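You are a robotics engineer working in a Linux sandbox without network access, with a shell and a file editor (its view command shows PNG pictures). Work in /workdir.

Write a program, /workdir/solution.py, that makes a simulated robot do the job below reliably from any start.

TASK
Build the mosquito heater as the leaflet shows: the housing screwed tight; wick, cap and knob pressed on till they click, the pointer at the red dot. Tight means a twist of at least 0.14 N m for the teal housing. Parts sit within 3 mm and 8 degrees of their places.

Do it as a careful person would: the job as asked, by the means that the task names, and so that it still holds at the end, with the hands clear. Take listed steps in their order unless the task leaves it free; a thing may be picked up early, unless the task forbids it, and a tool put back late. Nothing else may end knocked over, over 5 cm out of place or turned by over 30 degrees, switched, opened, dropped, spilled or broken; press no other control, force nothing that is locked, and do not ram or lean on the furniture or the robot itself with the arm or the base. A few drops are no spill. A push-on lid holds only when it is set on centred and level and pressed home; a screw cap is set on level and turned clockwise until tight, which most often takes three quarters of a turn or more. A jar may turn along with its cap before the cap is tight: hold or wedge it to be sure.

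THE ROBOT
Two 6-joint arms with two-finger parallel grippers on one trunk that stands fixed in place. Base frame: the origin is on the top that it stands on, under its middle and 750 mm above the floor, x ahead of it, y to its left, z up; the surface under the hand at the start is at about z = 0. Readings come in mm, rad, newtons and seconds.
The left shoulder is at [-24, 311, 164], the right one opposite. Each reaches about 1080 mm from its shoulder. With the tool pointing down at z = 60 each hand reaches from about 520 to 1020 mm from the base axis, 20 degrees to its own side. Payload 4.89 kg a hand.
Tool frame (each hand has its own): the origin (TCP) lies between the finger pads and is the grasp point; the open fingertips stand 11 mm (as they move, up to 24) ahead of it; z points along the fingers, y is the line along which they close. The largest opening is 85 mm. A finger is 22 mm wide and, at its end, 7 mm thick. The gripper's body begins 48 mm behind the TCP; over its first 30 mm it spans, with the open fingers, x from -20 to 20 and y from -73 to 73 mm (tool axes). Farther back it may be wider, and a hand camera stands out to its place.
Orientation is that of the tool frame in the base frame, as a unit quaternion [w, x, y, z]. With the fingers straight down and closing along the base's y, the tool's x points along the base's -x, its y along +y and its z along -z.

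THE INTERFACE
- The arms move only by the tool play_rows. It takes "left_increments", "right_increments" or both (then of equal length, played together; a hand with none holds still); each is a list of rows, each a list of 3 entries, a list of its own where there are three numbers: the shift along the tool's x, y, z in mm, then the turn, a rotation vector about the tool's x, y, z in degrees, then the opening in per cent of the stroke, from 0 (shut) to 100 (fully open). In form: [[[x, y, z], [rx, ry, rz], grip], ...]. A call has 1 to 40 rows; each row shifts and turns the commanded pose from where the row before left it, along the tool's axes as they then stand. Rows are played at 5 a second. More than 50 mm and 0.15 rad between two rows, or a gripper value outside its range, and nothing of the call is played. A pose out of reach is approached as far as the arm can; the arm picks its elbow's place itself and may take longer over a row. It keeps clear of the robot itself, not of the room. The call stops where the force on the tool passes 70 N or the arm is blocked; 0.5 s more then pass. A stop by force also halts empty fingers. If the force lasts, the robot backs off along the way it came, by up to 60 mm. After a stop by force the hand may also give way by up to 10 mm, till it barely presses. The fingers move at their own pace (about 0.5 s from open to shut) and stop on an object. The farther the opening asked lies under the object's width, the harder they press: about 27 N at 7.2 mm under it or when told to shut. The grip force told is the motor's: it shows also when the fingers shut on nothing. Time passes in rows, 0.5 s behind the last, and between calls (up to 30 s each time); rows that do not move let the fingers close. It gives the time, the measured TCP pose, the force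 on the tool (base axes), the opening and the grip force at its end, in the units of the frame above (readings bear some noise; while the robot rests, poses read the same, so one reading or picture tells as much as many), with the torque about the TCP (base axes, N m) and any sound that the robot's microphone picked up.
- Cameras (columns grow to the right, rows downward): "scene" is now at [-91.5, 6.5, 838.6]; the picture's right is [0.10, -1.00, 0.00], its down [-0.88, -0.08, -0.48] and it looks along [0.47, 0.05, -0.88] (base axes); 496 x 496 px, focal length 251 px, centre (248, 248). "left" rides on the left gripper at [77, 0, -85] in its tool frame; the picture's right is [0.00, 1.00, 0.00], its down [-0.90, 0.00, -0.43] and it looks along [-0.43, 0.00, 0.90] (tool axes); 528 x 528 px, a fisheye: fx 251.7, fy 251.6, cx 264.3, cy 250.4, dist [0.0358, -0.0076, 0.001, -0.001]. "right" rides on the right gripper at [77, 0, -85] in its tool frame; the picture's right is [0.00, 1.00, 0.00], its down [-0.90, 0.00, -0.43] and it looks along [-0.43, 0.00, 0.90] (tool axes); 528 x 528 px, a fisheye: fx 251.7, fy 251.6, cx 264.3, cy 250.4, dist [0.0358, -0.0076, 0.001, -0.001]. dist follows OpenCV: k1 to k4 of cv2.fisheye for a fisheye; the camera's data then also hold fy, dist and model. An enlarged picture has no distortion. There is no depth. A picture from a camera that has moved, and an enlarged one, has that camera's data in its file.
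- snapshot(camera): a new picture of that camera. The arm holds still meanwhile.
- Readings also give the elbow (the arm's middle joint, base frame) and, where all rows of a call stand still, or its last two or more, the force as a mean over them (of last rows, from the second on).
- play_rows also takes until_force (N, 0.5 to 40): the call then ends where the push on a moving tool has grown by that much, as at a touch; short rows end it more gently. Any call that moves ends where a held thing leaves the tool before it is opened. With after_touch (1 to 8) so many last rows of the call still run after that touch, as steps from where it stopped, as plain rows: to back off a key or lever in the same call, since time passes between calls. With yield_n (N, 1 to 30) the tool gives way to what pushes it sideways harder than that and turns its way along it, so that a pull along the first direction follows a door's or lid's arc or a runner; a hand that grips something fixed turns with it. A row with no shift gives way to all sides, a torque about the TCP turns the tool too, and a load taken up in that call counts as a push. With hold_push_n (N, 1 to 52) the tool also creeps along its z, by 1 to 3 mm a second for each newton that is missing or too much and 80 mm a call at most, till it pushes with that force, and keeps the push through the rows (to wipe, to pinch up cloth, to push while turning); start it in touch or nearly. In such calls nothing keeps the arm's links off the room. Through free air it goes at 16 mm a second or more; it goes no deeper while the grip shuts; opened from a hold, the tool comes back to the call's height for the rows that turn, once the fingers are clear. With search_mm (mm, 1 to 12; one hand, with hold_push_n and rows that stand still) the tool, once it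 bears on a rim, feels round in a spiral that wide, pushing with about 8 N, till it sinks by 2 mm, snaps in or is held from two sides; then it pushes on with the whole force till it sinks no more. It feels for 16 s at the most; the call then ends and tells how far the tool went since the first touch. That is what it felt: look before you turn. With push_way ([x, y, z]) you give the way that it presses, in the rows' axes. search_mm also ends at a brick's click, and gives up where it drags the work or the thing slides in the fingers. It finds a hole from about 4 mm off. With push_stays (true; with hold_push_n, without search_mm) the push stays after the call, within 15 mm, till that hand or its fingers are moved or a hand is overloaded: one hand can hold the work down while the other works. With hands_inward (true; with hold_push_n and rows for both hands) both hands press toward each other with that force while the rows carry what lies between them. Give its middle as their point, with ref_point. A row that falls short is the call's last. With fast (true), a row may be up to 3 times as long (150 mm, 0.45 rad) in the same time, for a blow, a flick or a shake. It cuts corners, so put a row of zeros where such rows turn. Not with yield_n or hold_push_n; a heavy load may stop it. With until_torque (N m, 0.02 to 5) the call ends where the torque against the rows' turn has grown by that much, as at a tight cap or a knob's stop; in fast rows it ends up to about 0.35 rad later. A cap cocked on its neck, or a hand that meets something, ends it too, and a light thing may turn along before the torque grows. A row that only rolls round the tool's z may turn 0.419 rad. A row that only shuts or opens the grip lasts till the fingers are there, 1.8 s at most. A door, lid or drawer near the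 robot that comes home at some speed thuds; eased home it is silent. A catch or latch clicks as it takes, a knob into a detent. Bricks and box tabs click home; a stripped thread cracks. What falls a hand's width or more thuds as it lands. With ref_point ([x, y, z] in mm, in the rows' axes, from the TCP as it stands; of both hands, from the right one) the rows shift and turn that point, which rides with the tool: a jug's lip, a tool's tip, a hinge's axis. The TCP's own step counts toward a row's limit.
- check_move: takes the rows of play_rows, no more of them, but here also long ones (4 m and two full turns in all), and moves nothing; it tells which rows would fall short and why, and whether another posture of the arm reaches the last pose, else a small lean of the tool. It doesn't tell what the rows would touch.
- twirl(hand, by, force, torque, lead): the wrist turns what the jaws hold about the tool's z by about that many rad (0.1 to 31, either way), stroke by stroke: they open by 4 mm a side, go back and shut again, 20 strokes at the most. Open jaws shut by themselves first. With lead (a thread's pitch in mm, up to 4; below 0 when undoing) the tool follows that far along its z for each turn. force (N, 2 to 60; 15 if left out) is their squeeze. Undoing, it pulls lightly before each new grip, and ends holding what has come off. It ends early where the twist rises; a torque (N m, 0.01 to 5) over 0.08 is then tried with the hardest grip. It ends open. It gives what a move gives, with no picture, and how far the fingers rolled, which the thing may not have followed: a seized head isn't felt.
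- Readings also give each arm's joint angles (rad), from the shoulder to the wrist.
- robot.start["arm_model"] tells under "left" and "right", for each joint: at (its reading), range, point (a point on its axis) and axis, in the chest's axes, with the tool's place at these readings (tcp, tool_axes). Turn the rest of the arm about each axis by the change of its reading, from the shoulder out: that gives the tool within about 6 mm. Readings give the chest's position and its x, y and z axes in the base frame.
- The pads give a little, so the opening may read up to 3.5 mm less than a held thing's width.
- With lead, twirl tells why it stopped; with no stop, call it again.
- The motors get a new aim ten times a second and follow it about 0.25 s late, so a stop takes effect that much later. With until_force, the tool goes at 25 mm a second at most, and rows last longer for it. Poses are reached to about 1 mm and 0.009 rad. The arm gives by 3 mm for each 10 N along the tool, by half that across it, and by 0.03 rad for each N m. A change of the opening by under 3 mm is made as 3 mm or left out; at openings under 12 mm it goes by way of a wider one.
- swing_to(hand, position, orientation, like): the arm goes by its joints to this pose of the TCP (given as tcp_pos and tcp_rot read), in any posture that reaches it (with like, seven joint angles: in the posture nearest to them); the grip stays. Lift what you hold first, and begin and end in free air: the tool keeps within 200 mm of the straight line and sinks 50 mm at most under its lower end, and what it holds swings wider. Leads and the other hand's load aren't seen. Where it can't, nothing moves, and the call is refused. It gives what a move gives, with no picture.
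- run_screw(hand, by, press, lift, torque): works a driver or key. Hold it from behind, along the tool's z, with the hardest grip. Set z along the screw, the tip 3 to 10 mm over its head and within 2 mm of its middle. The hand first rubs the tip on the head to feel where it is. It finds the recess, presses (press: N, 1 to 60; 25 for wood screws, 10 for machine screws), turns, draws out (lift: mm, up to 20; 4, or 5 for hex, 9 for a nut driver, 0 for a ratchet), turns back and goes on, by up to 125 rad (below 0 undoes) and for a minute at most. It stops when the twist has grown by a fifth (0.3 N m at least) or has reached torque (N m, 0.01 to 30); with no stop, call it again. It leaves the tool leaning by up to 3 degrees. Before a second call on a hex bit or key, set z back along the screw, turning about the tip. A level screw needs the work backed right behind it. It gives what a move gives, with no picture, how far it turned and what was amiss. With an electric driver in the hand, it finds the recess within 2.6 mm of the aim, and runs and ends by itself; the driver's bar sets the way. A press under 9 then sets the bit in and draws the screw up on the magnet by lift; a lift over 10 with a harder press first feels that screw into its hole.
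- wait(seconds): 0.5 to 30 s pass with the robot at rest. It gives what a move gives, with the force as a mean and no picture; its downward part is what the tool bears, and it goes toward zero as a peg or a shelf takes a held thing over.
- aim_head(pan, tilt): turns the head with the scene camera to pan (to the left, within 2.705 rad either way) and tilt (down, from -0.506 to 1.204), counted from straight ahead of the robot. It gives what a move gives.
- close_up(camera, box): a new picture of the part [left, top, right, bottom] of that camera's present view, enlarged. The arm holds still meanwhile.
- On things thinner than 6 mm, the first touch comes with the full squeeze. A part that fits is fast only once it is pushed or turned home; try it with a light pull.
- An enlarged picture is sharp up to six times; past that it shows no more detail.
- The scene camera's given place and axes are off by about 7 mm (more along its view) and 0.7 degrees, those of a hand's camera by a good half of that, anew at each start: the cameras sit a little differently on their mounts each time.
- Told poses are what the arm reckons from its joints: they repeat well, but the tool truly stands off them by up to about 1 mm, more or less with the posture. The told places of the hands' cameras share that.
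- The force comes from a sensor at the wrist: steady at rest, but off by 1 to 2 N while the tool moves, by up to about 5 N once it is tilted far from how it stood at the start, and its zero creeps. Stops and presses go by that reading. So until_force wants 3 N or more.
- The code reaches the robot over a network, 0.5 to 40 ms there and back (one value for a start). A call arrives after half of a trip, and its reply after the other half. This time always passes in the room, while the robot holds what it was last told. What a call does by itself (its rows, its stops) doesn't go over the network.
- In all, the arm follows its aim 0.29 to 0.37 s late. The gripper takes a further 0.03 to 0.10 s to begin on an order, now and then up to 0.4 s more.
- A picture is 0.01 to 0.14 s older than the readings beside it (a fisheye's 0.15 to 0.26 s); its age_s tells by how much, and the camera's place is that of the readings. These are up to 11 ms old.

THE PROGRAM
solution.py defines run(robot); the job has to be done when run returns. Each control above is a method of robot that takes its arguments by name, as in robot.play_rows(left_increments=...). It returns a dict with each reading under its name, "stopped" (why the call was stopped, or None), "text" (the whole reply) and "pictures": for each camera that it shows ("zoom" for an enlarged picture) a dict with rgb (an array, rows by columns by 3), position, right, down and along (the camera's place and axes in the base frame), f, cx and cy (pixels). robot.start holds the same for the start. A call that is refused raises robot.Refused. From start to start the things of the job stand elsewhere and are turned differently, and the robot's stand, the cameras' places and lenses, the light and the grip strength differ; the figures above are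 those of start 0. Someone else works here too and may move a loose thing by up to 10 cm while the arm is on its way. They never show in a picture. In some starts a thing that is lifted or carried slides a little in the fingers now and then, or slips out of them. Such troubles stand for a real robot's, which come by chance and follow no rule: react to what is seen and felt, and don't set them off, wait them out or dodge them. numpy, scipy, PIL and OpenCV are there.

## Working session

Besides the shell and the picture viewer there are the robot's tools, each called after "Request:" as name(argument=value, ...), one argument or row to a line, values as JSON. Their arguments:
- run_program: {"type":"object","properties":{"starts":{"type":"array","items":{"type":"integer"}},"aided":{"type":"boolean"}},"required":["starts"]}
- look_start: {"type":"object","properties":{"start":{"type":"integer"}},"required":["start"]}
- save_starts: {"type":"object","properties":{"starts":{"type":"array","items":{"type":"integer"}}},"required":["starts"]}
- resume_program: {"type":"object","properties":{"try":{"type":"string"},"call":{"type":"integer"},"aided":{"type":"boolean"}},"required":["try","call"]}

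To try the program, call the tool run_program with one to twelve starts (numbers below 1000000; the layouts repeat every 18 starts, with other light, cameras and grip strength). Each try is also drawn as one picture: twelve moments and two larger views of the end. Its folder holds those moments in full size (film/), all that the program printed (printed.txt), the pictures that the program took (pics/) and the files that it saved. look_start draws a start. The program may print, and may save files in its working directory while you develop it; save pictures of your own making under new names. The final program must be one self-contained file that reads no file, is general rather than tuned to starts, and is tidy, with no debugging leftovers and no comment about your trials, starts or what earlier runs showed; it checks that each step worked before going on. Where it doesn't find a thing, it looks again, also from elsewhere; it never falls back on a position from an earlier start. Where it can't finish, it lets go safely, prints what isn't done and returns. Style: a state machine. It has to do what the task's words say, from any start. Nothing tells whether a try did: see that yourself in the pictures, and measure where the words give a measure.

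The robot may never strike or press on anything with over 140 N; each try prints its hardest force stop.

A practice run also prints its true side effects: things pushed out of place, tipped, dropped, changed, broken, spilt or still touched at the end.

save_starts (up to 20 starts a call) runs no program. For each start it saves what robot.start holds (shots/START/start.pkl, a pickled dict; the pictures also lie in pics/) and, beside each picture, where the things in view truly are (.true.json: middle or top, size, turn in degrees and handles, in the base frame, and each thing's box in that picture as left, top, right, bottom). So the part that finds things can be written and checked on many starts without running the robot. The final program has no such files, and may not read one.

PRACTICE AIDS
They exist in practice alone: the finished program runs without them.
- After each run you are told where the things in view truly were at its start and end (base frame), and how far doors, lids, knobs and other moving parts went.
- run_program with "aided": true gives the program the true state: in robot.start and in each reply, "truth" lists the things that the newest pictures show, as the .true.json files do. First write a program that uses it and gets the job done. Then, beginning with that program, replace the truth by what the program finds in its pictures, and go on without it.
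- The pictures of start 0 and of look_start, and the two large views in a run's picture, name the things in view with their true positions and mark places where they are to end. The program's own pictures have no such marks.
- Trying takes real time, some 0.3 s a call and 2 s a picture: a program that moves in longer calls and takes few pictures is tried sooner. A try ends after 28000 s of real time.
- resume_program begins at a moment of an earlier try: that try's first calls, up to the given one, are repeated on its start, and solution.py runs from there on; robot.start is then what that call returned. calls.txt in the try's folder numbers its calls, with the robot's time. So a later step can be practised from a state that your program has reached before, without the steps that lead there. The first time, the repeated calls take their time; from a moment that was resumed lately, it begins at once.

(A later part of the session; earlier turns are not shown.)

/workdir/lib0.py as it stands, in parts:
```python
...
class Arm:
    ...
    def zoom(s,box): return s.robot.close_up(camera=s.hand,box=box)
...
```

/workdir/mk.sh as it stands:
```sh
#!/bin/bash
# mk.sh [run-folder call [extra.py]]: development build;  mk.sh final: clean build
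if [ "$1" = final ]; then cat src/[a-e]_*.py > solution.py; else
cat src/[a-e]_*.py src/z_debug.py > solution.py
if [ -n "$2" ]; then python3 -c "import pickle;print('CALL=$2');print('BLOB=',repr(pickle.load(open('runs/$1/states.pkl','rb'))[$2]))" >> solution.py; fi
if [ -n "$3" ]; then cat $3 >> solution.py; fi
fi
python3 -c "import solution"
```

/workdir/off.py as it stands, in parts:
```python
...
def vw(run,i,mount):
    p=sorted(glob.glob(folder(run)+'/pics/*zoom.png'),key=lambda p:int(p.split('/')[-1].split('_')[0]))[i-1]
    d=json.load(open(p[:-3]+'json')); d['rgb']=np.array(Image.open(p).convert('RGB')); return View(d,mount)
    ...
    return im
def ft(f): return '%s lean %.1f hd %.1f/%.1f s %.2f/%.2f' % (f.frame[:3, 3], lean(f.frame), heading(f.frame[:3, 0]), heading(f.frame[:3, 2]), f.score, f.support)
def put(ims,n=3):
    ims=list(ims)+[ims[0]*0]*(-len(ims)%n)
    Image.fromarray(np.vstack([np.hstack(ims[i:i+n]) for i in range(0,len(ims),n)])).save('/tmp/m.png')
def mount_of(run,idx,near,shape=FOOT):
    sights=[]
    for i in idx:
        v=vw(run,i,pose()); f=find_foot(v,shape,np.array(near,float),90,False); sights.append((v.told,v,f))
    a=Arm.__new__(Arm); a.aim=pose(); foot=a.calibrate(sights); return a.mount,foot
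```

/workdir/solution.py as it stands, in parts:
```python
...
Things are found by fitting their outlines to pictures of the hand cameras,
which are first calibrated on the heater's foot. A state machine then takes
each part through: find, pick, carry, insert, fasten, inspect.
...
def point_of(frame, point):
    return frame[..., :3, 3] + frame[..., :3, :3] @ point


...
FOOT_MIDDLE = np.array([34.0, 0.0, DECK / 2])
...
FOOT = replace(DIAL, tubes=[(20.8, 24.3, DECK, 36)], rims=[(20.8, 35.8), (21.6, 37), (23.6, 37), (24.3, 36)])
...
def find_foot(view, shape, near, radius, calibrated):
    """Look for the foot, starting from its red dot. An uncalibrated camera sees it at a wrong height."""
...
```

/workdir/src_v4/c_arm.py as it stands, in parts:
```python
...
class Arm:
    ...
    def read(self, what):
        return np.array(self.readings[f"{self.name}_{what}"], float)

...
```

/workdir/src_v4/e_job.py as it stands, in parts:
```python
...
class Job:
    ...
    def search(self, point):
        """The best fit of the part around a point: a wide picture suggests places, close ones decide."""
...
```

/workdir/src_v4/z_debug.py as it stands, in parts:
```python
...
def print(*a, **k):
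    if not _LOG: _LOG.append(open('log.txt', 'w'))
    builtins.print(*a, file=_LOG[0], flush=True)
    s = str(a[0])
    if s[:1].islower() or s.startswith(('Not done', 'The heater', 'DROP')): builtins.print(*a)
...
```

```bash
cd /workdir && python3 - <<'EOF'
import glob,re
for f in sorted(glob.glob('runs/03[45]_*/log.txt')):
    L=open(f).read().splitlines(); st=None; tz=[]; fmax=0; clicks=[]; low=0; slid=[]; foot=[]; held=[]
    for l in L:
        m=re.match(r'([A-Z_]+) (\w+) ',l)
        if m: st=m.groups()
        m=re.search(r'F \[(.*?)\] Tz (\S+)',l)
        if m:
            F=[float(x) for x in m.group(1).split(',')] if ',' in m.group(1) else [float(x) for x in m.group(1).split()]
            fmax=max(fmax,sum(x*x for x in F)**.5)
            if st[0]=='SCREW': tz.append(float(m.group(2)))
        if 'heard' in l: clicks.append(st[1][0]+':'+('thud' if 'thud' in l else 'crack' if 'crack' in l else 'c'))
        if 'lowered False' in l: low+=1
        m=re.search(r' held .* d \[(.*?)\] .* s (\S+)/(\S+)',l)
        if m:
            d=max(abs(float(x)) for x in m.group(1).split())
            if d>2: slid.append('%s %.0f'%(st[1],d))
            if st[1]!='wick': held.append((float(m.group(3)),st[1]))
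        m=re.search(r' foot (\w+) .* s (\S+)/(\S+)',l)
        if m: foot.append((float(m.group(3)),st[1]))
    print(f.split('/')[1],'Tz %.2f'%max(tz),'Fmax %.0f'%fmax,clicks,'miss',low,slid,'foot',min(foot),'held',min(held))
EOF
grep -n -B12 -A22 "no room to put" runs/035_start12012/log.txt | cut -c1-170
```

```text
034_start308 Tz 0.53 Fmax 25 ['w:c', 'c:c', 'k:c'] miss 0 [] foot (0.88, 'housing') held (0.79, 'ring')
034_start312 Tz 0.35 Fmax 25 ['w:c', 'c:c', 'k:c'] miss 0 [] foot (0.75, 'knob') held (0.93, 'shield')
034_start313 Tz 0.28 Fmax 17 ['w:c', 'c:c', 'k:c'] miss 0 [] foot (0.9, 'housing') held (0.78, 'refill')
034_start314 Tz 0.48 Fmax 17 ['w:c', 'c:c', 'k:c'] miss 0 [] foot (0.83, 'shield') held (0.91, 'shield')
034_start315 Tz 0.39 Fmax 18 ['w:c', 'c:c', 'k:c'] miss 0 [] foot (0.82, 'knob') held (0.91, 'refill')
034_start316 Tz 0.33 Fmax 18 ['w:c', 'c:c', 'k:c'] miss 0 [] foot (0.86, 'ring') held (0.93, 'housing')
034_start317 Tz 0.41 Fmax 18 ['w:c', 'c:c', 'k:c'] miss 0 [] foot (0.88, 'knob') held (0.9, 'cap')
034_start319 Tz 0.34 Fmax 18 ['w:c', 'c:c', 'k:c'] miss 0 [] foot (0.88, 'housing') held (0.95, 'housing')
034_start320 Tz 0.36 Fmax 18 ['w:c', 'c:c', 'k:c'] miss 0 [] foot (0.84, 'shield') held (0.9, 'housing')
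034_start321 Tz 0.49 Fmax 18 ['w:c', 'c:c', 'k:c'] miss 3 [] foot (0.79, 'knob') held (0.89, 'housing')
034_start322 Tz 0.34 Fmax 19 ['w:c', 'c:c', 'k:c'] miss 0 [] foot (0.82, 'housing') held (0.91, 'housing')
035_start1001 Tz 0.35 Fmax 17 ['w:c', 'c:c', 'k:c'] miss 0 [] foot (0.88, 'knob') held (0.9, 'housing')
035_start10010 Tz 0.41 Fmax 18 ['w:c', 'c:c', 'k:c'] miss 0 [] foot (0.76, 'shield') held (0.92, 'housing')
035_start11011 Tz 0.48 Fmax 18 ['w:c', 'c:c', 'k:c'] miss 0 [] foot (0.83, 'shield') held (0.92, 'knob')
035_start12012 Tz 0.35 Fmax 19 ['w:c', 'c:c', 'k:c'] miss 0 [] foot (0.77, 'refill') held (0.9, 'cap')
035_start2002 Tz 0.40 Fmax 18 ['w:c', 'c:c', 'k:c'] miss 0 [] foot (0.9, 'housing') held (0.92, 'cap')
035_start3003 Tz 0.35 Fmax 18 ['w:c', 'c:c', 'k:c'] miss 0 [] foot (0.85, 'shield') held (0.91, 'housing')
035_start4004 Tz 0.32 Fmax 17 ['w:c', 'c:c', 'k:c'] miss 0 [] foot (0.87, 'shield') held (0.92, 'knob')
035_start5005 Tz 0.36 Fmax 19 ['w:c', 'c:c', 'k:c'] miss 0 [] foot (0.84, 'shield') held (0.94, 'housing')
035_start6006 Tz 0.42 Fmax 18 ['w:c', 'c:c', 'k:c'] miss 0 [] foot (0.88, 'housing') held (0.92, 'housing')
035_start7007 Tz 0.37 Fmax 18 ['w:c', 'c:c', 'k:c'] miss 0 [] foot (0.84, 'knob') held (0.93, 'shield')
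035_start8008 Tz 0.28 Fmax 18 ['w:c', 'c:c', 'k:c'] miss 0 [] foot (0.88, 'housing') held (0.91, 'housing')
035_start9009 Tz 0.34 Fmax 18 ['w:c', 'c:c', 'k:c'] miss 0 [] foot (0.83, 'shield') held (0.91, 'housing')
160-  v74 find_tray [  70.33 -202.06    0.  ] lean 0.0 hd -0.7/0.0 s 0.73/1.00
161-  stock knob [ 105. -248.] 0.66
162-  v75 loose id knob [ 105.06 -247.59    5.  ] lean 0.0 hd -110.5/0.0 s 0.76/1.00
163-APPROACH knob left call 266 t 486 cpu 100
164-  hover True [ 105.06 -247.59   31.8   -15.      0.  ] 334 101
165-GRASP knob left call 270 t 494 cpu 102
166-CARRY knob left call 274 t 501 cpu 102
167-  v77 held [ 0.16 -0.04 26.7 ] d [ 0.06 -0.06 -0.  ] tilt 1.2 s 0.74/1.00 at [  3.95 188.81  24.5 ]
168-  hover True [117.37 -59.    54.19 273.12   1.23] 108 1
169-  v78 foot True [120.64  15.44   0.  ] lean 0.0 hd -92.7/0.0 s 0.45/0.80
170-INSERT knob left call 279 t 513 cpu 104
171-  v79 held [-0.19 -0.05 26.7 ] d [-0.35 -0.01 -0.  ] tilt -0.4 s 0.76/1.00 at [ -0.43  -0.51 154.51]
172:knob, insert: there is no room to put it on as it is held
173-RECOVER knob left call 280 t 513 cpu 105
174-CARRY knob left call 281 t 517 cpu 105
175-  v80 held [-0.18 -0.06 26.7 ] d [ 0.01 -0.01 -0.  ] tilt -0.4 s 0.75/1.00 at [ -0.64  -0.42 174.71]
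176-  hover False [117.37 -59.    54.19 273.12   1.23] inf 0
177-SET_DOWN knob left call 282 t 517 cpu 106
178-  v81 clutter [[256, 208], [272, 192], [272, 208], [288, 192], [288, 208], [464, 304], [480, 272], [480, 288], [480, 304], [496, 272], [496, 288], [496, 304], [512, 3
179-  hover True [345.03 349.93  29.71  30.    -0.4 ] 1813 22
180-  #288 l [346.3, 349.8, 26.5] F [0.5, 0.0, 1.1] Tz -0.01 w 26.9 26.4 4.0 stopped in row 17 (left hand): touch
181-RECOVER knob left call 290 t 537 cpu 106
182-FIND knob left call 292 t 540 cpu 106
183-  stock knob [346. 351.] 0.67
184-  v83 loose id knob [346.24 350.73   0.  ] lean 0.0 hd -78.2/0.0 s 0.73/0.95
185-APPROACH knob left call 297 t 546 cpu 107
186-  hover True [346.24 350.73  26.8  225.     0.  ] 251 90
187-GRASP knob left call 301 t 559 cpu 112
188-CARRY knob left call 305 t 566 cpu 113
189-  v85 held [-0.69 -0.07 27.1 ] d [-0.46 -0.09 -0.  ] tilt -0.3 s 0.73/1.00 at [-209.43 -419.63   19.6 ]
190-  hover True [116.98 -57.96  54.6  120.47  -0.27] 81 1
191-  v86 foot True [120.73  15.63   0.  ] lean 0.0 hd -92.6/0.0 s 0.66/0.97
192-INSERT knob left call 309 t 575 cpu 115
193-  v87 held [-0.73 -0.09 27.1 ] d [-0.04 -0.02 -0.  ] tilt -0.5 s 0.78/1.00 at [  0.33   0.59 154.8 ]
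194-  v88 dial [117.2  -58.37  24.  ] [120.59  15.55   0.  ] lean 0.0 hd -92.6/0.0 s 0.82/1.00
```

```bash
cd /workdir && grep -n -A26 -m1 -B3 "lowered False" runs/034_start321/log.txt | cut -c1-150; ./mk.sh final && awk 'length>120 {print "long line "FNR}' solution.py; cmp solution.py final_v3.py && md5sum solution.py; grep -n -E "truth|pickle|open\(|log\.txt" solution.py
```

```text
185-  #285 l [133.9, -60.7, 59.3] F [-0.8, 0.1, 0.3] Tz 0.04 w 27.5 29.5 4.0 stopped in row 3 (left hand): touch
186-  #286 l [133.5, -60.0, 58.5] F [-1.5, 3.5, 7.3] Tz 0.02 w 27.5 30.0 8.0
187-  v83 held [-0.22  0.05 26.7 ] d [-0.06  0.02 -0.  ] tilt -0.8 s 0.64/0.97 at [ 0.45 -0.42 31.7 ]
188:  lowered False [ 0.42 -0.36 31.7 ] hd 0.2
189-  v84 held [-0.17  0.02 26.7 ] d [-0.   -0.01 -0.  ] tilt -0.7 s 0.69/1.00 at [-0.12 -0.11 35.7 ]
190-  #292 l [133.6, -60.6, 59.4] F [0.0, 1.1, 0.9] Tz 0.01 w 27.5 30.1 4.0 stopped in row 6 (left hand): touch
191-  #293 l [133.5, -60.2, 59.1] F [-0.2, 0.0, 0.0] Tz 0.01 w 27.5 29.5 4.0 stopped in row 3 (left hand): touch
192-  #294 l [133.9, -59.7, 58.7] F [-1.5, 5.5, 6.7] Tz -0.01 w 27.5 29.9 8.0
193-  v85 held [-0.28  0.05 26.7 ] d [-0.11  0.03 -0.  ] tilt -1.2 s 0.62/0.98 at [ 0.07 -0.56 32.2 ]
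194-  lowered False [ 0.02 -0.45 32.2 ] hd -0.2
195-  v86 held [-0.29  0.04 26.7 ] d [-0.12  0.02 -0.  ] tilt -1.2 s 0.69/1.00 at [ 0.05  0.19 35.3 ]
196-  #300 l [133.9, -61.8, 60.7] F [-0.1, -0.6, 1.2] Tz 0.0 w 27.5 29.6 4.0 stopped in row 3 (left hand): touch
197-  #301 l [133.7, -61.8, 60.7] F [-0.5, -0.1, 0.8] Tz 0.0 w 27.5 29.7 4.0 stopped in row 3 (left hand): touch
198-  #302 l [133.7, -61.9, 60.7] F [-0.8, 2.2, 8.0] Tz 0.0 w 27.5 30.4 8.0
199-  v87 held [-0.31  0.02 26.7 ] d [-0.02 -0.02 -0.  ] tilt -1.4 s 0.66/1.00 at [-0.19  1.7  34.  ]
200-  lowered False [-0.17  1.72 34.  ] hd -0.1
201-  v88 held [-0.31  0.03 26.7 ] d [-0.02 -0.01 -0.  ] tilt -1.4 s 0.69/1.00 at [-0.23  2.1  35.8 ]
202-  #308 l [133.9, -59.2, 52.4] F [-0.6, 0.4, 1.7] Tz 0.0 w 27.5 29.8 4.0 stopped in row 10 (left hand): touch
203-  lowered True [ 0.11 -0.99 25.7 ] hd 0.2
204-POINT knob left call 308 t 535 cpu 98
205-  v89 held [-0.32  0.04 26.7 ] d [-0.01  0.    0.  ] tilt -1.4 s 0.62/0.97 at [ 0.11 -0.99 25.7 ]
206-PUSH knob left call 309 t 535 cpu 98
207-  hover True [133.28 -61.27  65.69  90.     0.  ] 9 36
208-  #316 l [134.0, -60.8, 65.4] F [-0.6, -0.3, 1.3] Tz 0.03 w 0.0 20.2 4.0 stopped in row 12 (left hand): touch
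209-  #317 l [134.1, -60.6, 64.1] F [-2.6, 4.6, 16.6] Tz 0.02 w 0.0 19.9 18 heard: snap
210-INSPECT knob left call 319 t 556 cpu 99
211-WITHDRAW knob left call 322 t 560 cpu 99
212-The heater is built.
2c262129b7c5cdd0bfc7f7e804b31414  solution.py
```

Request:
run_program(
  starts=[40001,40002,40003,40004,40005,40006,40007,40008,40009,40010,40011,40012],
)

```text
start 40001: the program ran to its end; ended at 535 s after 295 calls; force stops 0; side effects: none; picture: runs/036_start40001/film.png
truly, at the start (base frame, mm): heater foot middle [113.0, -7.0, 19.0], turned -89.0 degrees; yellow refill middle [28.0, 239.0, 33.0], turned -92.0 degrees; clay heating ring middle [5.0, -199.0, 13.0], turned -83.0 degrees; heat shield middle [14.0, -274.0, 14.0], turned -83.0 degrees; teal housing middle [102.0, 222.0, 42.0], turned -92.0 degrees; vented cap middle [81.0, -200.0, 20.0], turned -83.0 degrees; timer knob middle [89.0, -275.0, 13.0], turned -13.0 degrees; heater leaflet middle [310.0, -10.0, 133.0], turned -90.0 degrees; laundry tray middle [560.0, -10.0, 20.0], turned -90.0 degrees; yellow long-sleeved t-shirt middle [565.0, -156.0, 24.0], its own corners (two of the hem, then the upper outer ends) [[627.0, -116.0, 9.0], [631.0, -156.0, 6.0], [601.0, -235.0, 8.0], [488.0, -148.0, 6.0]], the middle of its top edge [589.0, -238.0, 6.0], 18% lying open; red t-shirt middle [552.0, 140.0, 23.0], its own corners (two of the hem, then the upper outer ends) [[636.0, 108.0, 7.0], [553.0, 95.0, 26.0], [521.0, 188.0, 6.0], [629.0, 24.0, 6.0]], the middle of its top edge [461.0, 146.0, 8.0], 25% lying open; folded teal t-shirt middle [305.0, -598.0, 31.0], turned -89.0 degrees; folded teal t-shirt middle [314.0, -593.0, 10.0], turned -91.0 degrees
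truly, at the end (base frame, mm): heater foot middle [137.0, 3.0, 19.0], turned -90.0 degrees; teal housing middle [136.0, 37.0, 62.0], turned -92.0 degrees; vented cap middle [136.0, 37.0, 110.0], turned -128.0 degrees; timer knob middle [137.0, -37.0, 32.0], turned -89.0 degrees; heater leaflet middle [310.0, -10.0, 133.0], turned -90.0 degrees; heater parts tray middle [49.0, -234.0, 6.0], turned -83.0 degrees; refill tray middle [67.0, 203.0, 27.0], turned -92.0 degrees
The heater is built.

start 40002: the program ran to its end; ended at 542 s after 307 calls; force stops 0; side effects: none; picture: runs/036_start40002/film.png
truly, at the start (base frame, mm): heater foot middle [125.0, -22.0, 19.0], turned -90.0 degrees; yellow refill middle [33.0, 264.0, 33.0], turned -96.0 degrees; heat shield middle [31.0, -237.0, 14.0], turned -91.0 degrees; teal housing middle [106.0, 241.0, 42.0], turned -96.0 degrees; vented cap middle [107.0, -173.0, 20.0], turned -91.0 degrees; timer knob middle [106.0, -248.0, 13.0], turned -21.0 degrees; yellow long-sleeved t-shirt middle [565.0, -156.0, 24.0], its own corners (two of the hem, then the upper outer ends) [[627.0, -116.0, 9.0], [631.0, -157.0, 6.0], [601.0, -235.0, 8.0], [488.0, -148.0, 6.0]], the middle of its top edge [589.0, -239.0, 6.0], 18% lying open; laundry tray middle [560.0, -10.0, 20.0], turned -90.0 degrees; red t-shirt middle [552.0, 140.0, 23.0], its own corners (two of the hem, then the upper outer ends) [[636.0, 108.0, 7.0], [553.0, 95.0, 26.0], [521.0, 187.0, 6.0], [629.0, 24.0, 6.0]], the middle of its top edge [461.0, 146.0, 8.0], 25% lying open; heater leaflet middle [309.0, -1.0, 133.0], turned -90.0 degrees
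truly, at the end (base frame, mm): heater foot middle [123.0, -21.0, 19.0], turned -94.0 degrees; teal housing middle [125.0, 13.0, 62.0], turned -100.0 degrees; vented cap middle [125.0, 13.0, 110.0], turned -121.0 degrees; timer knob middle [120.0, -61.0, 32.0], turned -93.0 degrees; heater leaflet middle [309.0, -1.0, 133.0], turned -90.0 degrees; heater parts tray middle [71.0, -203.0, 6.0], turned -91.0 degrees; refill tray middle [70.0, 225.0, 27.0], turned -96.0 degrees
refill, approach: it is not where it was seen
The heater is built.

start 40003: the program ran to its end; ended at 602 s after 343 calls; force stops 0; side effects: none; picture: runs/036_start40003/film.png
truly, at the start (base frame, mm): heater foot middle [125.0, -9.0, 19.0], turned -89.0 degrees; yellow refill middle [0.0, 232.0, 33.0], turned -90.0 degrees; clay heating ring middle [16.0, -158.0, 13.0], turned -94.0 degrees; heat shield middle [11.0, -233.0, 14.0], turned -94.0 degrees; wick middle [0.0, 157.0, 48.0], turned -90.0 degrees; vented cap middle [91.0, -173.0, 20.0], turned -94.0 degrees; timer knob middle [86.0, -248.0, 13.0], turned -24.0 degrees; folded teal t-shirt middle [305.0, -598.0, 31.0], turned -89.0 degrees; folded teal t-shirt middle [314.0, -593.0, 10.0], turned -91.0 degrees; laundry tray middle [560.0, -10.0, 20.0], turned -90.0 degrees; yellow long-sleeved t-shirt middle [565.0, -156.0, 24.0], its own corners (two of the hem, then the upper outer ends) [[627.0, -116.0, 9.0], [631.0, -156.0, 6.0], [601.0, -235.0, 8.0], [488.0, -148.0, 6.0]], the middle of its top edge [589.0, -238.0, 6.0], 18% lying open; red t-shirt middle [552.0, 140.0, 23.0], its own corners (two of the hem, then the upper outer ends) [[636.0, 108.0, 7.0], [553.0, 95.0, 26.0], [521.0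, 188.0, 6.0], [629.0, 24.0, 6.0]], the middle of its top edge [461.0, 146.0, 8.0], 25% lying open; heater leaflet middle [310.0, -10.0, 133.0], turned -90.0 degrees
truly, at the end (base frame, mm): heater foot middle [126.0, -10.0, 19.0], turned -92.0 degrees; teal housing middle [127.0, 24.0, 62.0], turned -93.0 degrees; vented cap middle [127.0, 24.0, 110.0], turned -49.0 degrees; timer knob middle [124.0, -50.0, 32.0], turned -92.0 degrees; heater leaflet middle [310.0, -10.0, 133.0], turned -90.0 degrees; heater parts tray middle [54.0, -201.0, 6.0], turned -94.0 degrees; refill tray middle [40.0, 197.0, 27.0], turned -90.0 degrees
shield, approach: it is not where it was seen
The heater is built.

start 40004: the program ran to its end; ended at 508 s after 278 calls; force stops 0; side effects: none; picture: runs/036_start40004/film.png
truly, at the start (base frame, mm): heater foot middle [130.0, -32.0, 19.0], turned -89.0 degrees; yellow refill middle [73.0, 243.0, 33.0], turned -90.0 degrees; clay heating ring middle [10.0, -184.0, 13.0], turned -90.0 degrees; teal housing middle [148.0, 227.0, 42.0], turned -90.0 degrees; vented cap middle [85.0, -194.0, 20.0], turned -90.0 degrees; timer knob middle [85.0, -269.0, 13.0], turned -20.0 degrees; heater leaflet middle [310.0, -10.0, 133.0], turned -90.0 degrees; laundry tray middle [560.0, -10.0, 20.0], turned -90.0 degrees; yellow long-sleeved t-shirt middle [565.0, -156.0, 24.0], its own corners (two of the hem, then the upper outer ends) [[627.0, -116.0, 9.0], [631.0, -156.0, 6.0], [601.0, -235.0, 8.0], [488.0, -148.0, 6.0]], the middle of its top edge [589.0, -238.0, 6.0], 18% lying open; red t-shirt middle [552.0, 140.0, 23.0], its own corners (two of the hem, then the upper outer ends) [[636.0, 108.0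, 7.0], [553.0, 95.0, 26.0], [521.0, 188.0, 6.0], [629.0, 24.0, 6.0]], the middle of its top edge [461.0, 146.0, 8.0], 25% lying open; folded teal t-shirt middle [305.0, -598.0, 31.0], turned -89.0 degrees; folded teal t-shirt middle [314.0, -593.0, 10.0], turned -91.0 degrees
truly, at the end (base frame, mm): heater foot middle [127.0, -32.0, 19.0], turned -91.0 degrees; teal housing middle [128.0, 2.0, 62.0], turned -94.0 degrees; vented cap middle [128.0, 2.0, 110.0], turned -135.0 degrees; timer knob middle [126.0, -72.0, 32.0], turned -91.0 degrees; heater leaflet middle [310.0, -10.0, 133.0], turned -90.0 degrees; heater parts tray middle [50.0, -224.0, 6.0], turned -90.0 degrees; refill tray middle [112.0, 207.0, 27.0], turned -90.0 degrees
The heater is built.

start 40005: the program ran to its end; ended at 545 s after 298 calls; force stops 0; side effects: none; picture: runs/036_start40005/film.png
truly, at the start (base frame, mm): heater foot middle [126.0, -18.0, 19.0], turned -100.0 degrees; yellow refill middle [33.0, 243.0, 33.0], turned -103.0 degrees; clay heating ring middle [35.0, -156.0, 13.0], turned -88.0 degrees; heat shield middle [11.0, -216.0, 14.0], turned -12.0 degrees; teal housing middle [102.0, 212.0, 42.0], turned -103.0 degrees; vented cap middle [110.0, -164.0, 20.0], turned -88.0 degrees; timer knob middle [113.0, -239.0, 13.0], turned -18.0 degrees; heater leaflet middle [310.0, -10.0, 133.0], turned -90.0 degrees; laundry tray middle [560.0, -10.0, 20.0], turned -90.0 degrees; yellow long-sleeved t-shirt middle [565.0, -156.0, 24.0], its own corners (two of the hem, then the upper outer ends) [[627.0, -116.0, 9.0], [631.0, -156.0, 6.0], [601.0, -235.0, 8.0], [488.0, -148.0, 6.0]], the middle of its top edge [589.0, -238.0, 6.0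], 18% lying open; folded teal t-shirt middle [305.0, -598.0, 31.0], turned -89.0 degrees; folded teal t-shirt middle [314.0, -593.0, 10.0], turned -91.0 degrees; red t-shirt middle [552.0, 140.0, 23.0], its own corners (two of the hem, then the upper outer ends) [[636.0, 108.0, 7.0], [553.0, 95.0, 26.0], [521.0, 188.0, 6.0], [629.0, 24.0, 6.0]], the middle of its top edge [461.0, 146.0, 8.0], 25% lying open
truly, at the end (base frame, mm): heater foot middle [125.0, -18.0, 19.0], turned -102.0 degrees; teal housing middle [132.0, 15.0, 62.0], turned -105.0 degrees; vented cap middle [132.0, 15.0, 110.0], turned -132.0 degrees; timer knob middle [116.0, -57.0, 32.0], turned -103.0 degrees; heater leaflet middle [310.0, -10.0, 133.0], turned -90.0 degrees; heater parts tray middle [76.0, -195.0, 6.0], turned -88.0 degrees; refill tray middle [64.0, 200.0, 27.0], turned -103.0 degrees
ring, approach: it is not where it was seen
The heater is built.

start 40006: the program ran to its end; ended at 520 s after 282 calls; force stops 0; side effects: none; picture: runs/036_start40006/film.png
truly, at the start (base frame, mm): heater foot middle [136.0, -11.0, 19.0], turned -90.0 degrees; yellow refill middle [61.0, 242.0, 33.0], turned -100.0 degrees; teal housing middle [132.0, 215.0, 42.0], turned -100.0 degrees; vented cap middle [125.0, -180.0, 20.0], turned -90.0 degrees; red t-shirt middle [552.0, 140.0, 23.0], its own corners (two of the hem, then the upper outer ends) [[636.0, 108.0, 7.0], [553.0, 95.0, 26.0], [521.0, 187.0, 6.0], [629.0, 24.0, 6.0]], the middle of its top edge [461.0, 146.0, 8.0], 25% lying open; laundry tray middle [560.0, -10.0, 20.0], turned -90.0 degrees; heater leaflet middle [313.0, -8.0, 133.0], turned -89.0 degrees; yellow long-sleeved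 t-shirt middle [565.0, -156.0, 24.0], its own corners (two of the hem, then the upper outer ends) [[627.0, -116.0, 9.0], [631.0, -157.0, 6.0], [601.0, -235.0, 8.0], [488.0, -148.0, 6.0]], the middle of its top edge [589.0, -239.0, 6.0], 18% lying open
truly, at the end (base frame, mm): heater foot middle [137.0, -11.0, 19.0], turned -89.0 degrees; teal housing middle [137.0, 23.0, 62.0], turned -99.0 degrees; vented cap middle [137.0, 23.0, 110.0], turned -120.0 degrees; timer knob middle [138.0, -51.0, 32.0], turned -89.0 degrees; heater leaflet middle [313.0, -8.0, 133.0], turned -89.0 degrees; heater parts tray middle [90.0, -210.0, 6.0], turned -90.0 degrees; refill tray middle [94.0, 201.0, 27.0], turned -100.0 degrees
The heater is built.

start 40007: the program ran to its end; ended at 533 s after 294 calls; force stops 0; side effects: none; picture: runs/036_start40007/film.png
truly, at the start (base frame, mm): heater foot middle [117.0, -13.0, 19.0], turned -87.0 degrees; yellow refill middle [50.0, 242.0, 33.0], turned -100.0 degrees; clay heating ring middle [5.0, -151.0, 13.0], turned -89.0 degrees; heat shield middle [6.0, -226.0, 14.0], turned -89.0 degrees; wick middle [37.0, 168.0, 48.0], turned -100.0 degrees; teal housing middle [121.0, 214.0, 42.0], turned -100.0 degrees; vented cap middle [80.0, -160.0, 20.0], turned -89.0 degrees; timer knob middle [81.0, -235.0, 13.0], turned -19.0 degrees; heater leaflet middle [310.0, -10.0, 133.0], turned -90.0 degrees; folded teal t-shirt middle [305.0, -598.0, 31.0], turned -89.0 degrees; folded teal t-shirt middle [314.0, -593.0, 10.0], turned -91.0 degrees; laundry tray middle [560.0, -10.0, 20.0], turned -90.0 degrees; yellow long-sleeved t-shirt middle [565.0, -156.0, 24.0], its own corners (two of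 the hem, then the upper outer ends) [[627.0, -116.0, 9.0], [631.0, -156.0, 6.0], [601.0, -235.0, 8.0], [488.0, -148.0, 6.0]], the middle of its top edge [589.0, -238.0, 6.0], 18% lying open; red t-shirt middle [552.0, 140.0, 23.0], its own corners (two of the hem, then the upper outer ends) [[636.0, 108.0, 7.0], [553.0, 95.0, 26.0], [521.0, 188.0, 6.0], [629.0, 24.0, 6.0]], the middle of its top edge [461.0, 146.0, 8.0], 25% lying open
truly, at the end (base frame, mm): heater foot middle [130.0, -9.0, 19.0], turned -100.0 degrees; yellow refill middle [136.0, 25.0, 52.0], turned -68.0 degrees; clay heating ring middle [137.0, 25.0, 107.0], turned -60.0 degrees; heat shield middle [137.0, 25.0, 108.0], turned -59.0 degrees; wick middle [136.0, 25.0, 74.0], turned -114.0 degrees; teal housing middle [136.0, 25.0, 62.0], turned -114.0 degrees; vented cap middle [136.0, 25.0, 110.0], turned -59.0 degrees; timer knob middle [123.0, -48.0, 32.0], turned -101.0 degrees; heater leaflet middle [310.0, -10.0, 133.0], turned -90.0 degrees; heater parts tray middle [45.0, -191.0, 6.0], turned -89.0 degrees; refill tray middle [83.0, 201.0, 27.0], turned -100.0 degrees
The heater is built.

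start 40008: the program ran to its end; ended at 548 s after 312 calls; force stops 0; side effects: none; picture: runs/036_start40008/film.png
truly, at the start (base frame, mm): heater foot middle [121.0, 15.0, 19.0], turned -90.0 degrees; yellow refill middle [28.0, 221.0, 33.0], turned -89.0 degrees; clay heating ring middle [61.0, -149.0, 13.0], turned -95.0 degrees; heat shield middle [55.0, -223.0, 14.0], turned -95.0 degrees; teal housing middle [103.0, 206.0, 42.0], turned -89.0 degrees; vented cap middle [135.0, -165.0, 20.0], turned -95.0 degrees; timer knob middle [128.0, -239.0, 13.0], turned -25.0 degrees; red t-shirt middle [552.0, 140.0, 23.0], its own corners (two of the hem, then the upper outer ends) [[636.0, 108.0, 7.0], [553.0, 95.0, 26.0], [521.0, 188.0, 6.0], [629.0, 24.0, 6.0]], the middle of its top edge [461.0, 146.0, 8.0], 25% lying open; laundry tray middle [560.0, -10.0, 20.0], turned -90.0 degrees; heater leaflet middle [310.0, -9.0, 133.0], turned -90.0 degrees; yellow long-sleeved t-shirt middle [565.0, -156.0, 24.0], its own corners (two of the hem, then the upper outer ends) [[627.0, -116.0, 9.0], [631.0, -156.0, 6.0], [601.0, -235.0, 8.0], [488.0, -148.0, 6.0]], the middle of its top edge [589.0, -238.0, 6.0], 18% lying open; folded teal t-shirt middle [305.0, -598.0, 31.0], turned -89.0 degrees; folded teal t-shirt middle [314.0, -593.0, 10.0], turned -91.0 degrees
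truly, at the end (base frame, mm): heater foot middle [121.0, 16.0, 19.0], turned -93.0 degrees; teal housing middle [122.0, 50.0, 62.0], turned -138.0 degrees; vented cap middle [122.0, 50.0, 110.0], turned -50.0 degrees; timer knob middle [119.0, -24.0, 32.0], turned -93.0 degrees; heater leaflet middle [310.0, -9.0, 133.0], turned -90.0 degrees; heater parts tray middle [97.0, -192.0, 6.0], turned -95.0 degrees; refill tray middle [68.0, 186.0, 27.0], turned -89.0 degrees
housing, approach: it is not where it was seen
The heater is built.

start 40009: the program ran to its end; ended at 553 s after 303 calls; force stops 0; side effects: none; picture: runs/036_start40009/film.png
truly, at the start (base frame, mm): heater foot middle [102.0, 1.0, 19.0], turned -85.0 degrees; yellow refill middle [7.0, 233.0, 33.0], turned -91.0 degrees; clay heating ring middle [33.0, -186.0, 13.0], turned -87.0 degrees; heat shield middle [37.0, -261.0, 14.0], turned -87.0 degrees; wick middle [5.0, 158.0, 48.0], turned -91.0 degrees; teal housing middle [81.0, 216.0, 42.0], turned -91.0 degrees; vented cap middle [108.0, -192.0, 20.0], turned -87.0 degrees; timer knob middle [112.0, -267.0, 13.0], turned -17.0 degrees; heater leaflet middle [310.0, -10.0, 133.0], turned -90.0 degrees; folded teal t-shirt middle [305.0, -598.0, 31.0], turned -89.0 degrees; folded teal t-shirt middle [314.0, -593.0, 10.0], turned -91.0 degrees; laundry tray middle [560.0, -10.0, 20.0], turned -90.0 degrees; yellow long-sleeved t-shirt middle [565.0, -156.0, 24.0], its own corners (two of the hem, then the upper outer ends) [[627.0, -116.0, 9.0], [631.0, -156.0, 6.0], [601.0, -235.0, 8.0], [488.0, -148.0, 6.0]], the middle of its top edge [589.0, -238.0, 6.0], 18% lying open; red t-shirt middle [552.0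, 140.0, 23.0], its own corners (two of the hem, then the upper outer ends) [[636.0, 108.0, 7.0], [553.0, 95.0, 26.0], [521.0, 188.0, 6.0], [629.0, 24.0, 6.0]], the middle of its top edge [461.0, 146.0, 8.0], 25% lying open
truly, at the end (base frame, mm): heater foot middle [132.0, 17.0, 19.0], turned -90.0 degrees; yellow refill middle [133.0, 52.0, 52.0], turned -67.0 degrees; clay heating ring middle [133.0, 51.0, 107.0], turned -42.0 degrees; heat shield middle [132.0, 52.0, 108.0], turned -57.0 degrees; wick middle [133.0, 52.0, 74.0], turned -112.0 degrees; teal housing middle [132.0, 51.0, 62.0], turned -97.0 degrees; vented cap middle [132.0, 51.0, 110.0], turned -57.0 degrees; timer knob middle [131.0, -23.0, 32.0], turned -91.0 degrees; heater leaflet middle [310.0, -10.0, 133.0], turned -90.0 degrees; heater parts tray middle [75.0, -224.0, 6.0], turned -87.0 degrees; refill tray middle [46.0, 198.0, 27.0], turned -92.0 degrees
The heater is built.

start 40010: the program ran to its end; ended at 531 s after 288 calls; force stops 0; side effects: none; picture: runs/036_start40010/film.png
truly, at the start (base frame, mm): heater foot middle [139.0, 17.0, 19.0], turned -94.0 degrees; yellow refill middle [57.0, 263.0, 33.0], turned -93.0 degrees; heat shield middle [-3.0, -245.0, 14.0], turned -92.0 degrees; teal housing middle [131.0, 244.0, 42.0], turned -93.0 degrees; vented cap middle [75.0, -184.0, 20.0], turned -92.0 degrees; timer knob middle [72.0, -259.0, 13.0], turned -22.0 degrees; red t-shirt middle [552.0, 140.0, 23.0], its own corners (two of the hem, then the upper outer ends) [[636.0, 108.0, 7.0], [553.0, 95.0, 26.0], [521.0, 188.0, 6.0], [629.0, 24.0, 6.0]], the middle of its top edge [461.0, 146.0, 8.0], 25% lying open; laundry tray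 middle [560.0, -10.0, 20.0], turned -90.0 degrees; heater leaflet middle [309.0, -10.0, 133.0], turned -90.0 degrees; heater parts tray middle [39.0, -212.0, 6.0], turned -92.0 degrees; yellow long-sleeved t-shirt middle [565.0, -156.0, 24.0], its own corners (two of the hem, then the upper outer ends) [[627.0, -116.0, 9.0], [631.0, -156.0, 6.0], [601.0, -235.0, 8.0], [488.0, -148.0, 6.0]], the middle of its top edge [589.0, -238.0, 6.0], 18% lying open; folded teal t-shirt middle [305.0, -598.0, 31.0], turned -89.0 degrees; folded teal t-shirt middle [314.0, -593.0, 10.0], turned -91.0 degrees
truly, at the end (base frame, mm): heater foot middle [138.0, 17.0, 19.0], turned -96.0 degrees; teal housing middle [141.0, 51.0, 62.0], turned -95.0 degrees; vented cap middle [141.0, 51.0, 110.0], turned -123.0 degrees; timer knob middle [134.0, -23.0, 32.0], turned -95.0 degrees; heater leaflet middle [309.0, -10.0, 133.0], turned -90.0 degrees; heater parts tray middle [39.0, -212.0, 6.0], turned -92.0 degrees; refill tray middle [95.0, 226.0, 27.0], turned -93.0 degrees
knob, approach: it is not where it was seen
The heater is built.

start 40011: the program ran to its end; ended at 512 s after 285 calls; force stops 0; side effects: none; picture: runs/036_start40011/film.png
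truly, at the start (base frame, mm): heater foot middle [142.0, -22.0, 19.0], turned -91.0 degrees; yellow refill middle [12.0, 227.0, 33.0], turned -96.0 degrees; clay heating ring middle [13.0, -197.0, 13.0], turned -87.0 degrees; heat shield middle [18.0, -272.0, 14.0], turned -87.0 degrees; wick middle [4.0, 153.0, 48.0], turned -96.0 degrees; teal housing middle [85.0, 204.0, 42.0], turned -96.0 degrees; vented cap middle [89.0, -203.0, 20.0], turned -87.0 degrees; timer knob middle [93.0, -278.0, 13.0], turned -17.0 degrees; heater leaflet middle [310.0, -10.0, 133.0], turned -90.0 degrees; folded teal t-shirt middle [305.0, -598.0, 31.0], turned -89.0 degrees; folded teal t-shirt middle [314.0, -593.0, 10.0], turned -91.0 degrees; yellow long-sleeved t-shirt middle [565.0, -156.0, 24.0], its own corners (two of the hem, then the upper outer ends) [[627.0, -116.0, 9.0], [631.0, -156.0, 6.0], [601.0, -235.0, 8.0], [488.0, -148.0, 6.0]], the middle of its top edge [589.0, -238.0, 6.0], 18% lying open; laundry tray middle [560.0, -10.0, 20.0], turned -90.0 degrees; red t-shirt middle [552.0, 140.0, 23.0], its own corners (two of the hem, then the upper outer ends) [[636.0, 108.0, 7.0], [553.0, 95.0, 26.0], [521.0, 188.0, 6.0], [629.0, 24.0, 6.0]], the middle of its top edge [461.0, 146.0, 8.0], 25% lying open
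truly, at the end (base frame, mm): heater foot middle [141.0, -22.0, 19.0], turned -93.0 degrees; yellow refill middle [144.0, 12.0, 52.0], turned -113.0 degrees; clay heating ring middle [144.0, 12.0, 107.0], turned -117.0 degrees; heat shield middle [143.0, 11.0, 108.0], turned 123.0 degrees; teal housing middle [143.0, 12.0, 62.0], turned -103.0 degrees; vented cap middle [143.0, 12.0, 110.0], turned -132.0 degrees; timer knob middle [139.0, -62.0, 32.0], turned -93.0 degrees; heater leaflet middle [310.0, -10.0, 133.0], turned -90.0 degrees; heater parts tray middle [56.0, -235.0, 6.0], turned -87.0 degrees; refill tray middle [48.0, 188.0, 27.0], turned -96.0 degrees
The heater is built.

start 40012: the program ran to its end; ended at 621 s after 346 calls; force stops 0; side effects: none; picture: runs/036_start40012/film.png
truly, at the start (base frame, mm): heater foot middle [106.0, -18.0, 19.0], turned -90.0 degrees; yellow refill middle [68.0, 207.0, 33.0], turned -90.0 degrees; clay heating ring middle [13.0, -202.0, 13.0], turned -87.0 degrees; heat shield middle [17.0, -277.0, 14.0], turned -87.0 degrees; teal housing middle [143.0, 193.0, 42.0], turned -90.0 degrees; vented cap middle [88.0, -208.0, 20.0], turned -87.0 degrees; timer knob middle [92.0, -283.0, 13.0], turned -17.0 degrees; folded teal t-shirt middle [305.0, -598.0, 31.0], turned -89.0 degrees; folded teal t-shirt middle [314.0, -593.0, 10.0], turned -91.0 degrees; heater leaflet middle [310.0, -10.0, 133.0], turned -90.0 degrees; laundry tray middle [560.0, -10.0, 20.0], turned -90.0 degrees; yellow long-sleeved t-shirt middle [565.0, -156.0, 24.0], its own corners (two of the hem, then the upper outer ends) [[627.0, -116.0, 9.0], [631.0, -156.0, 6.0], [601.0, -235.0, 8.0], [488.0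, -148.0, 6.0]], the middle of its top edge [589.0, -238.0, 6.0], 18% lying open; red t-shirt middle [552.0, 140.0, 23.0], its own corners (two of the hem, then the upper outer ends) [[636.0, 108.0, 7.0], [553.0, 95.0, 26.0], [521.0, 188.0, 6.0], [629.0, 24.0, 6.0]], the middle of its top edge [461.0, 146.0, 8.0], 25% lying open
truly, at the end (base frame, mm): heater foot middle [163.0, -47.0, 19.0], turned -88.0 degrees; teal housing middle [162.0, -13.0, 62.0], turned -94.0 degrees; vented cap middle [162.0, -13.0, 110.0], turned -57.0 degrees; timer knob middle [165.0, -87.0, 32.0], turned -88.0 degrees; heater leaflet middle [310.0, -10.0, 133.0], turned -90.0 degrees; heater parts tray middle [55.0, -240.0, 6.0], turned -87.0 degrees; refill tray middle [108.0, 173.0, 27.0], turned -90.0 degrees
refill, make_room: the foot is not where it was seen
knob, insert: there is no room to put it on as it is held
The heater is built.
```

```bash
cd /workdir && python3 - <<'EOF'
exec(open('off.py').read())
from PIL import ImageDraw
ims=[]
for d in sorted(glob.glob('runs/036_*')):
    ps=sorted(glob.glob(d+'/pics/*zoom.png'),key=lambda p:int(p.split('/')[-1].split('_')[0]))
    im=Image.open(ps[-1]).convert('RGB').resize((220,220)); ImageDraw.Draw(im).text((3,3),d[-5:],fill=(255,255,0))
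    f=Image.open(d+'/film.png').convert('RGB').crop((760,600,1160,1000)).resize((220,220))
    ims+= [np.array(im),np.array(f)]
put(ims,6)
for R,near in (('036_start40012',(106,-18,12)),):
    m,foot=mount_of(R,[2,3,4,5],near); print('calibrated',point_of(foot,FOOT_MIDDLE))
    for i in range(9,14):
        v=vw(R,i,m); f=find_foot(v,FOOT,np.array([130.,-20,0]),130,True); print(i,v.eye,point_of(f.frame,FOOT_MIDDLE),'%.2f/%.2f'%(f.score,f.support))
EOF
cmp solution.py runs/036_start40012/solution.py && echo same
```

```text
calibrated [106.72 -17.36  12.  ]
9 [176.74  18.92 161.01] [154.08 -41.08  12.  ] 0.63/0.94
10 [178.92   2.3  265.61] [167.44 -48.14  12.  ] 0.70/0.90
11 [154.77 192.7  265.88] [34.  0. 12.] 0.00/0.00
12 [154.77 192.6  265.98] [34.  0. 12.] 0.00/0.00
13 [129.46 176.14 174.31] [34.  0. 12.] 0.00/0.00
same
```

View /tmp/m.png

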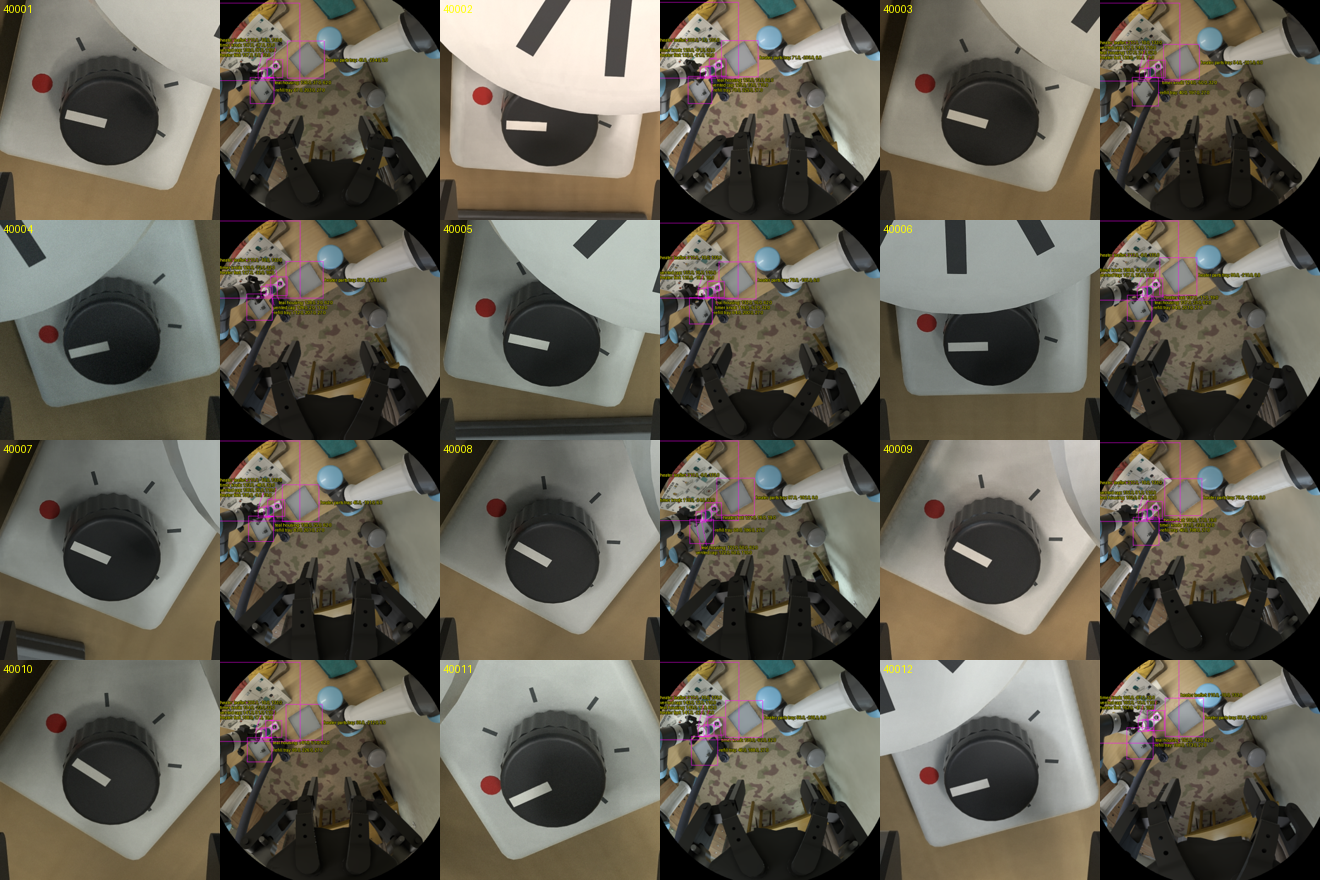

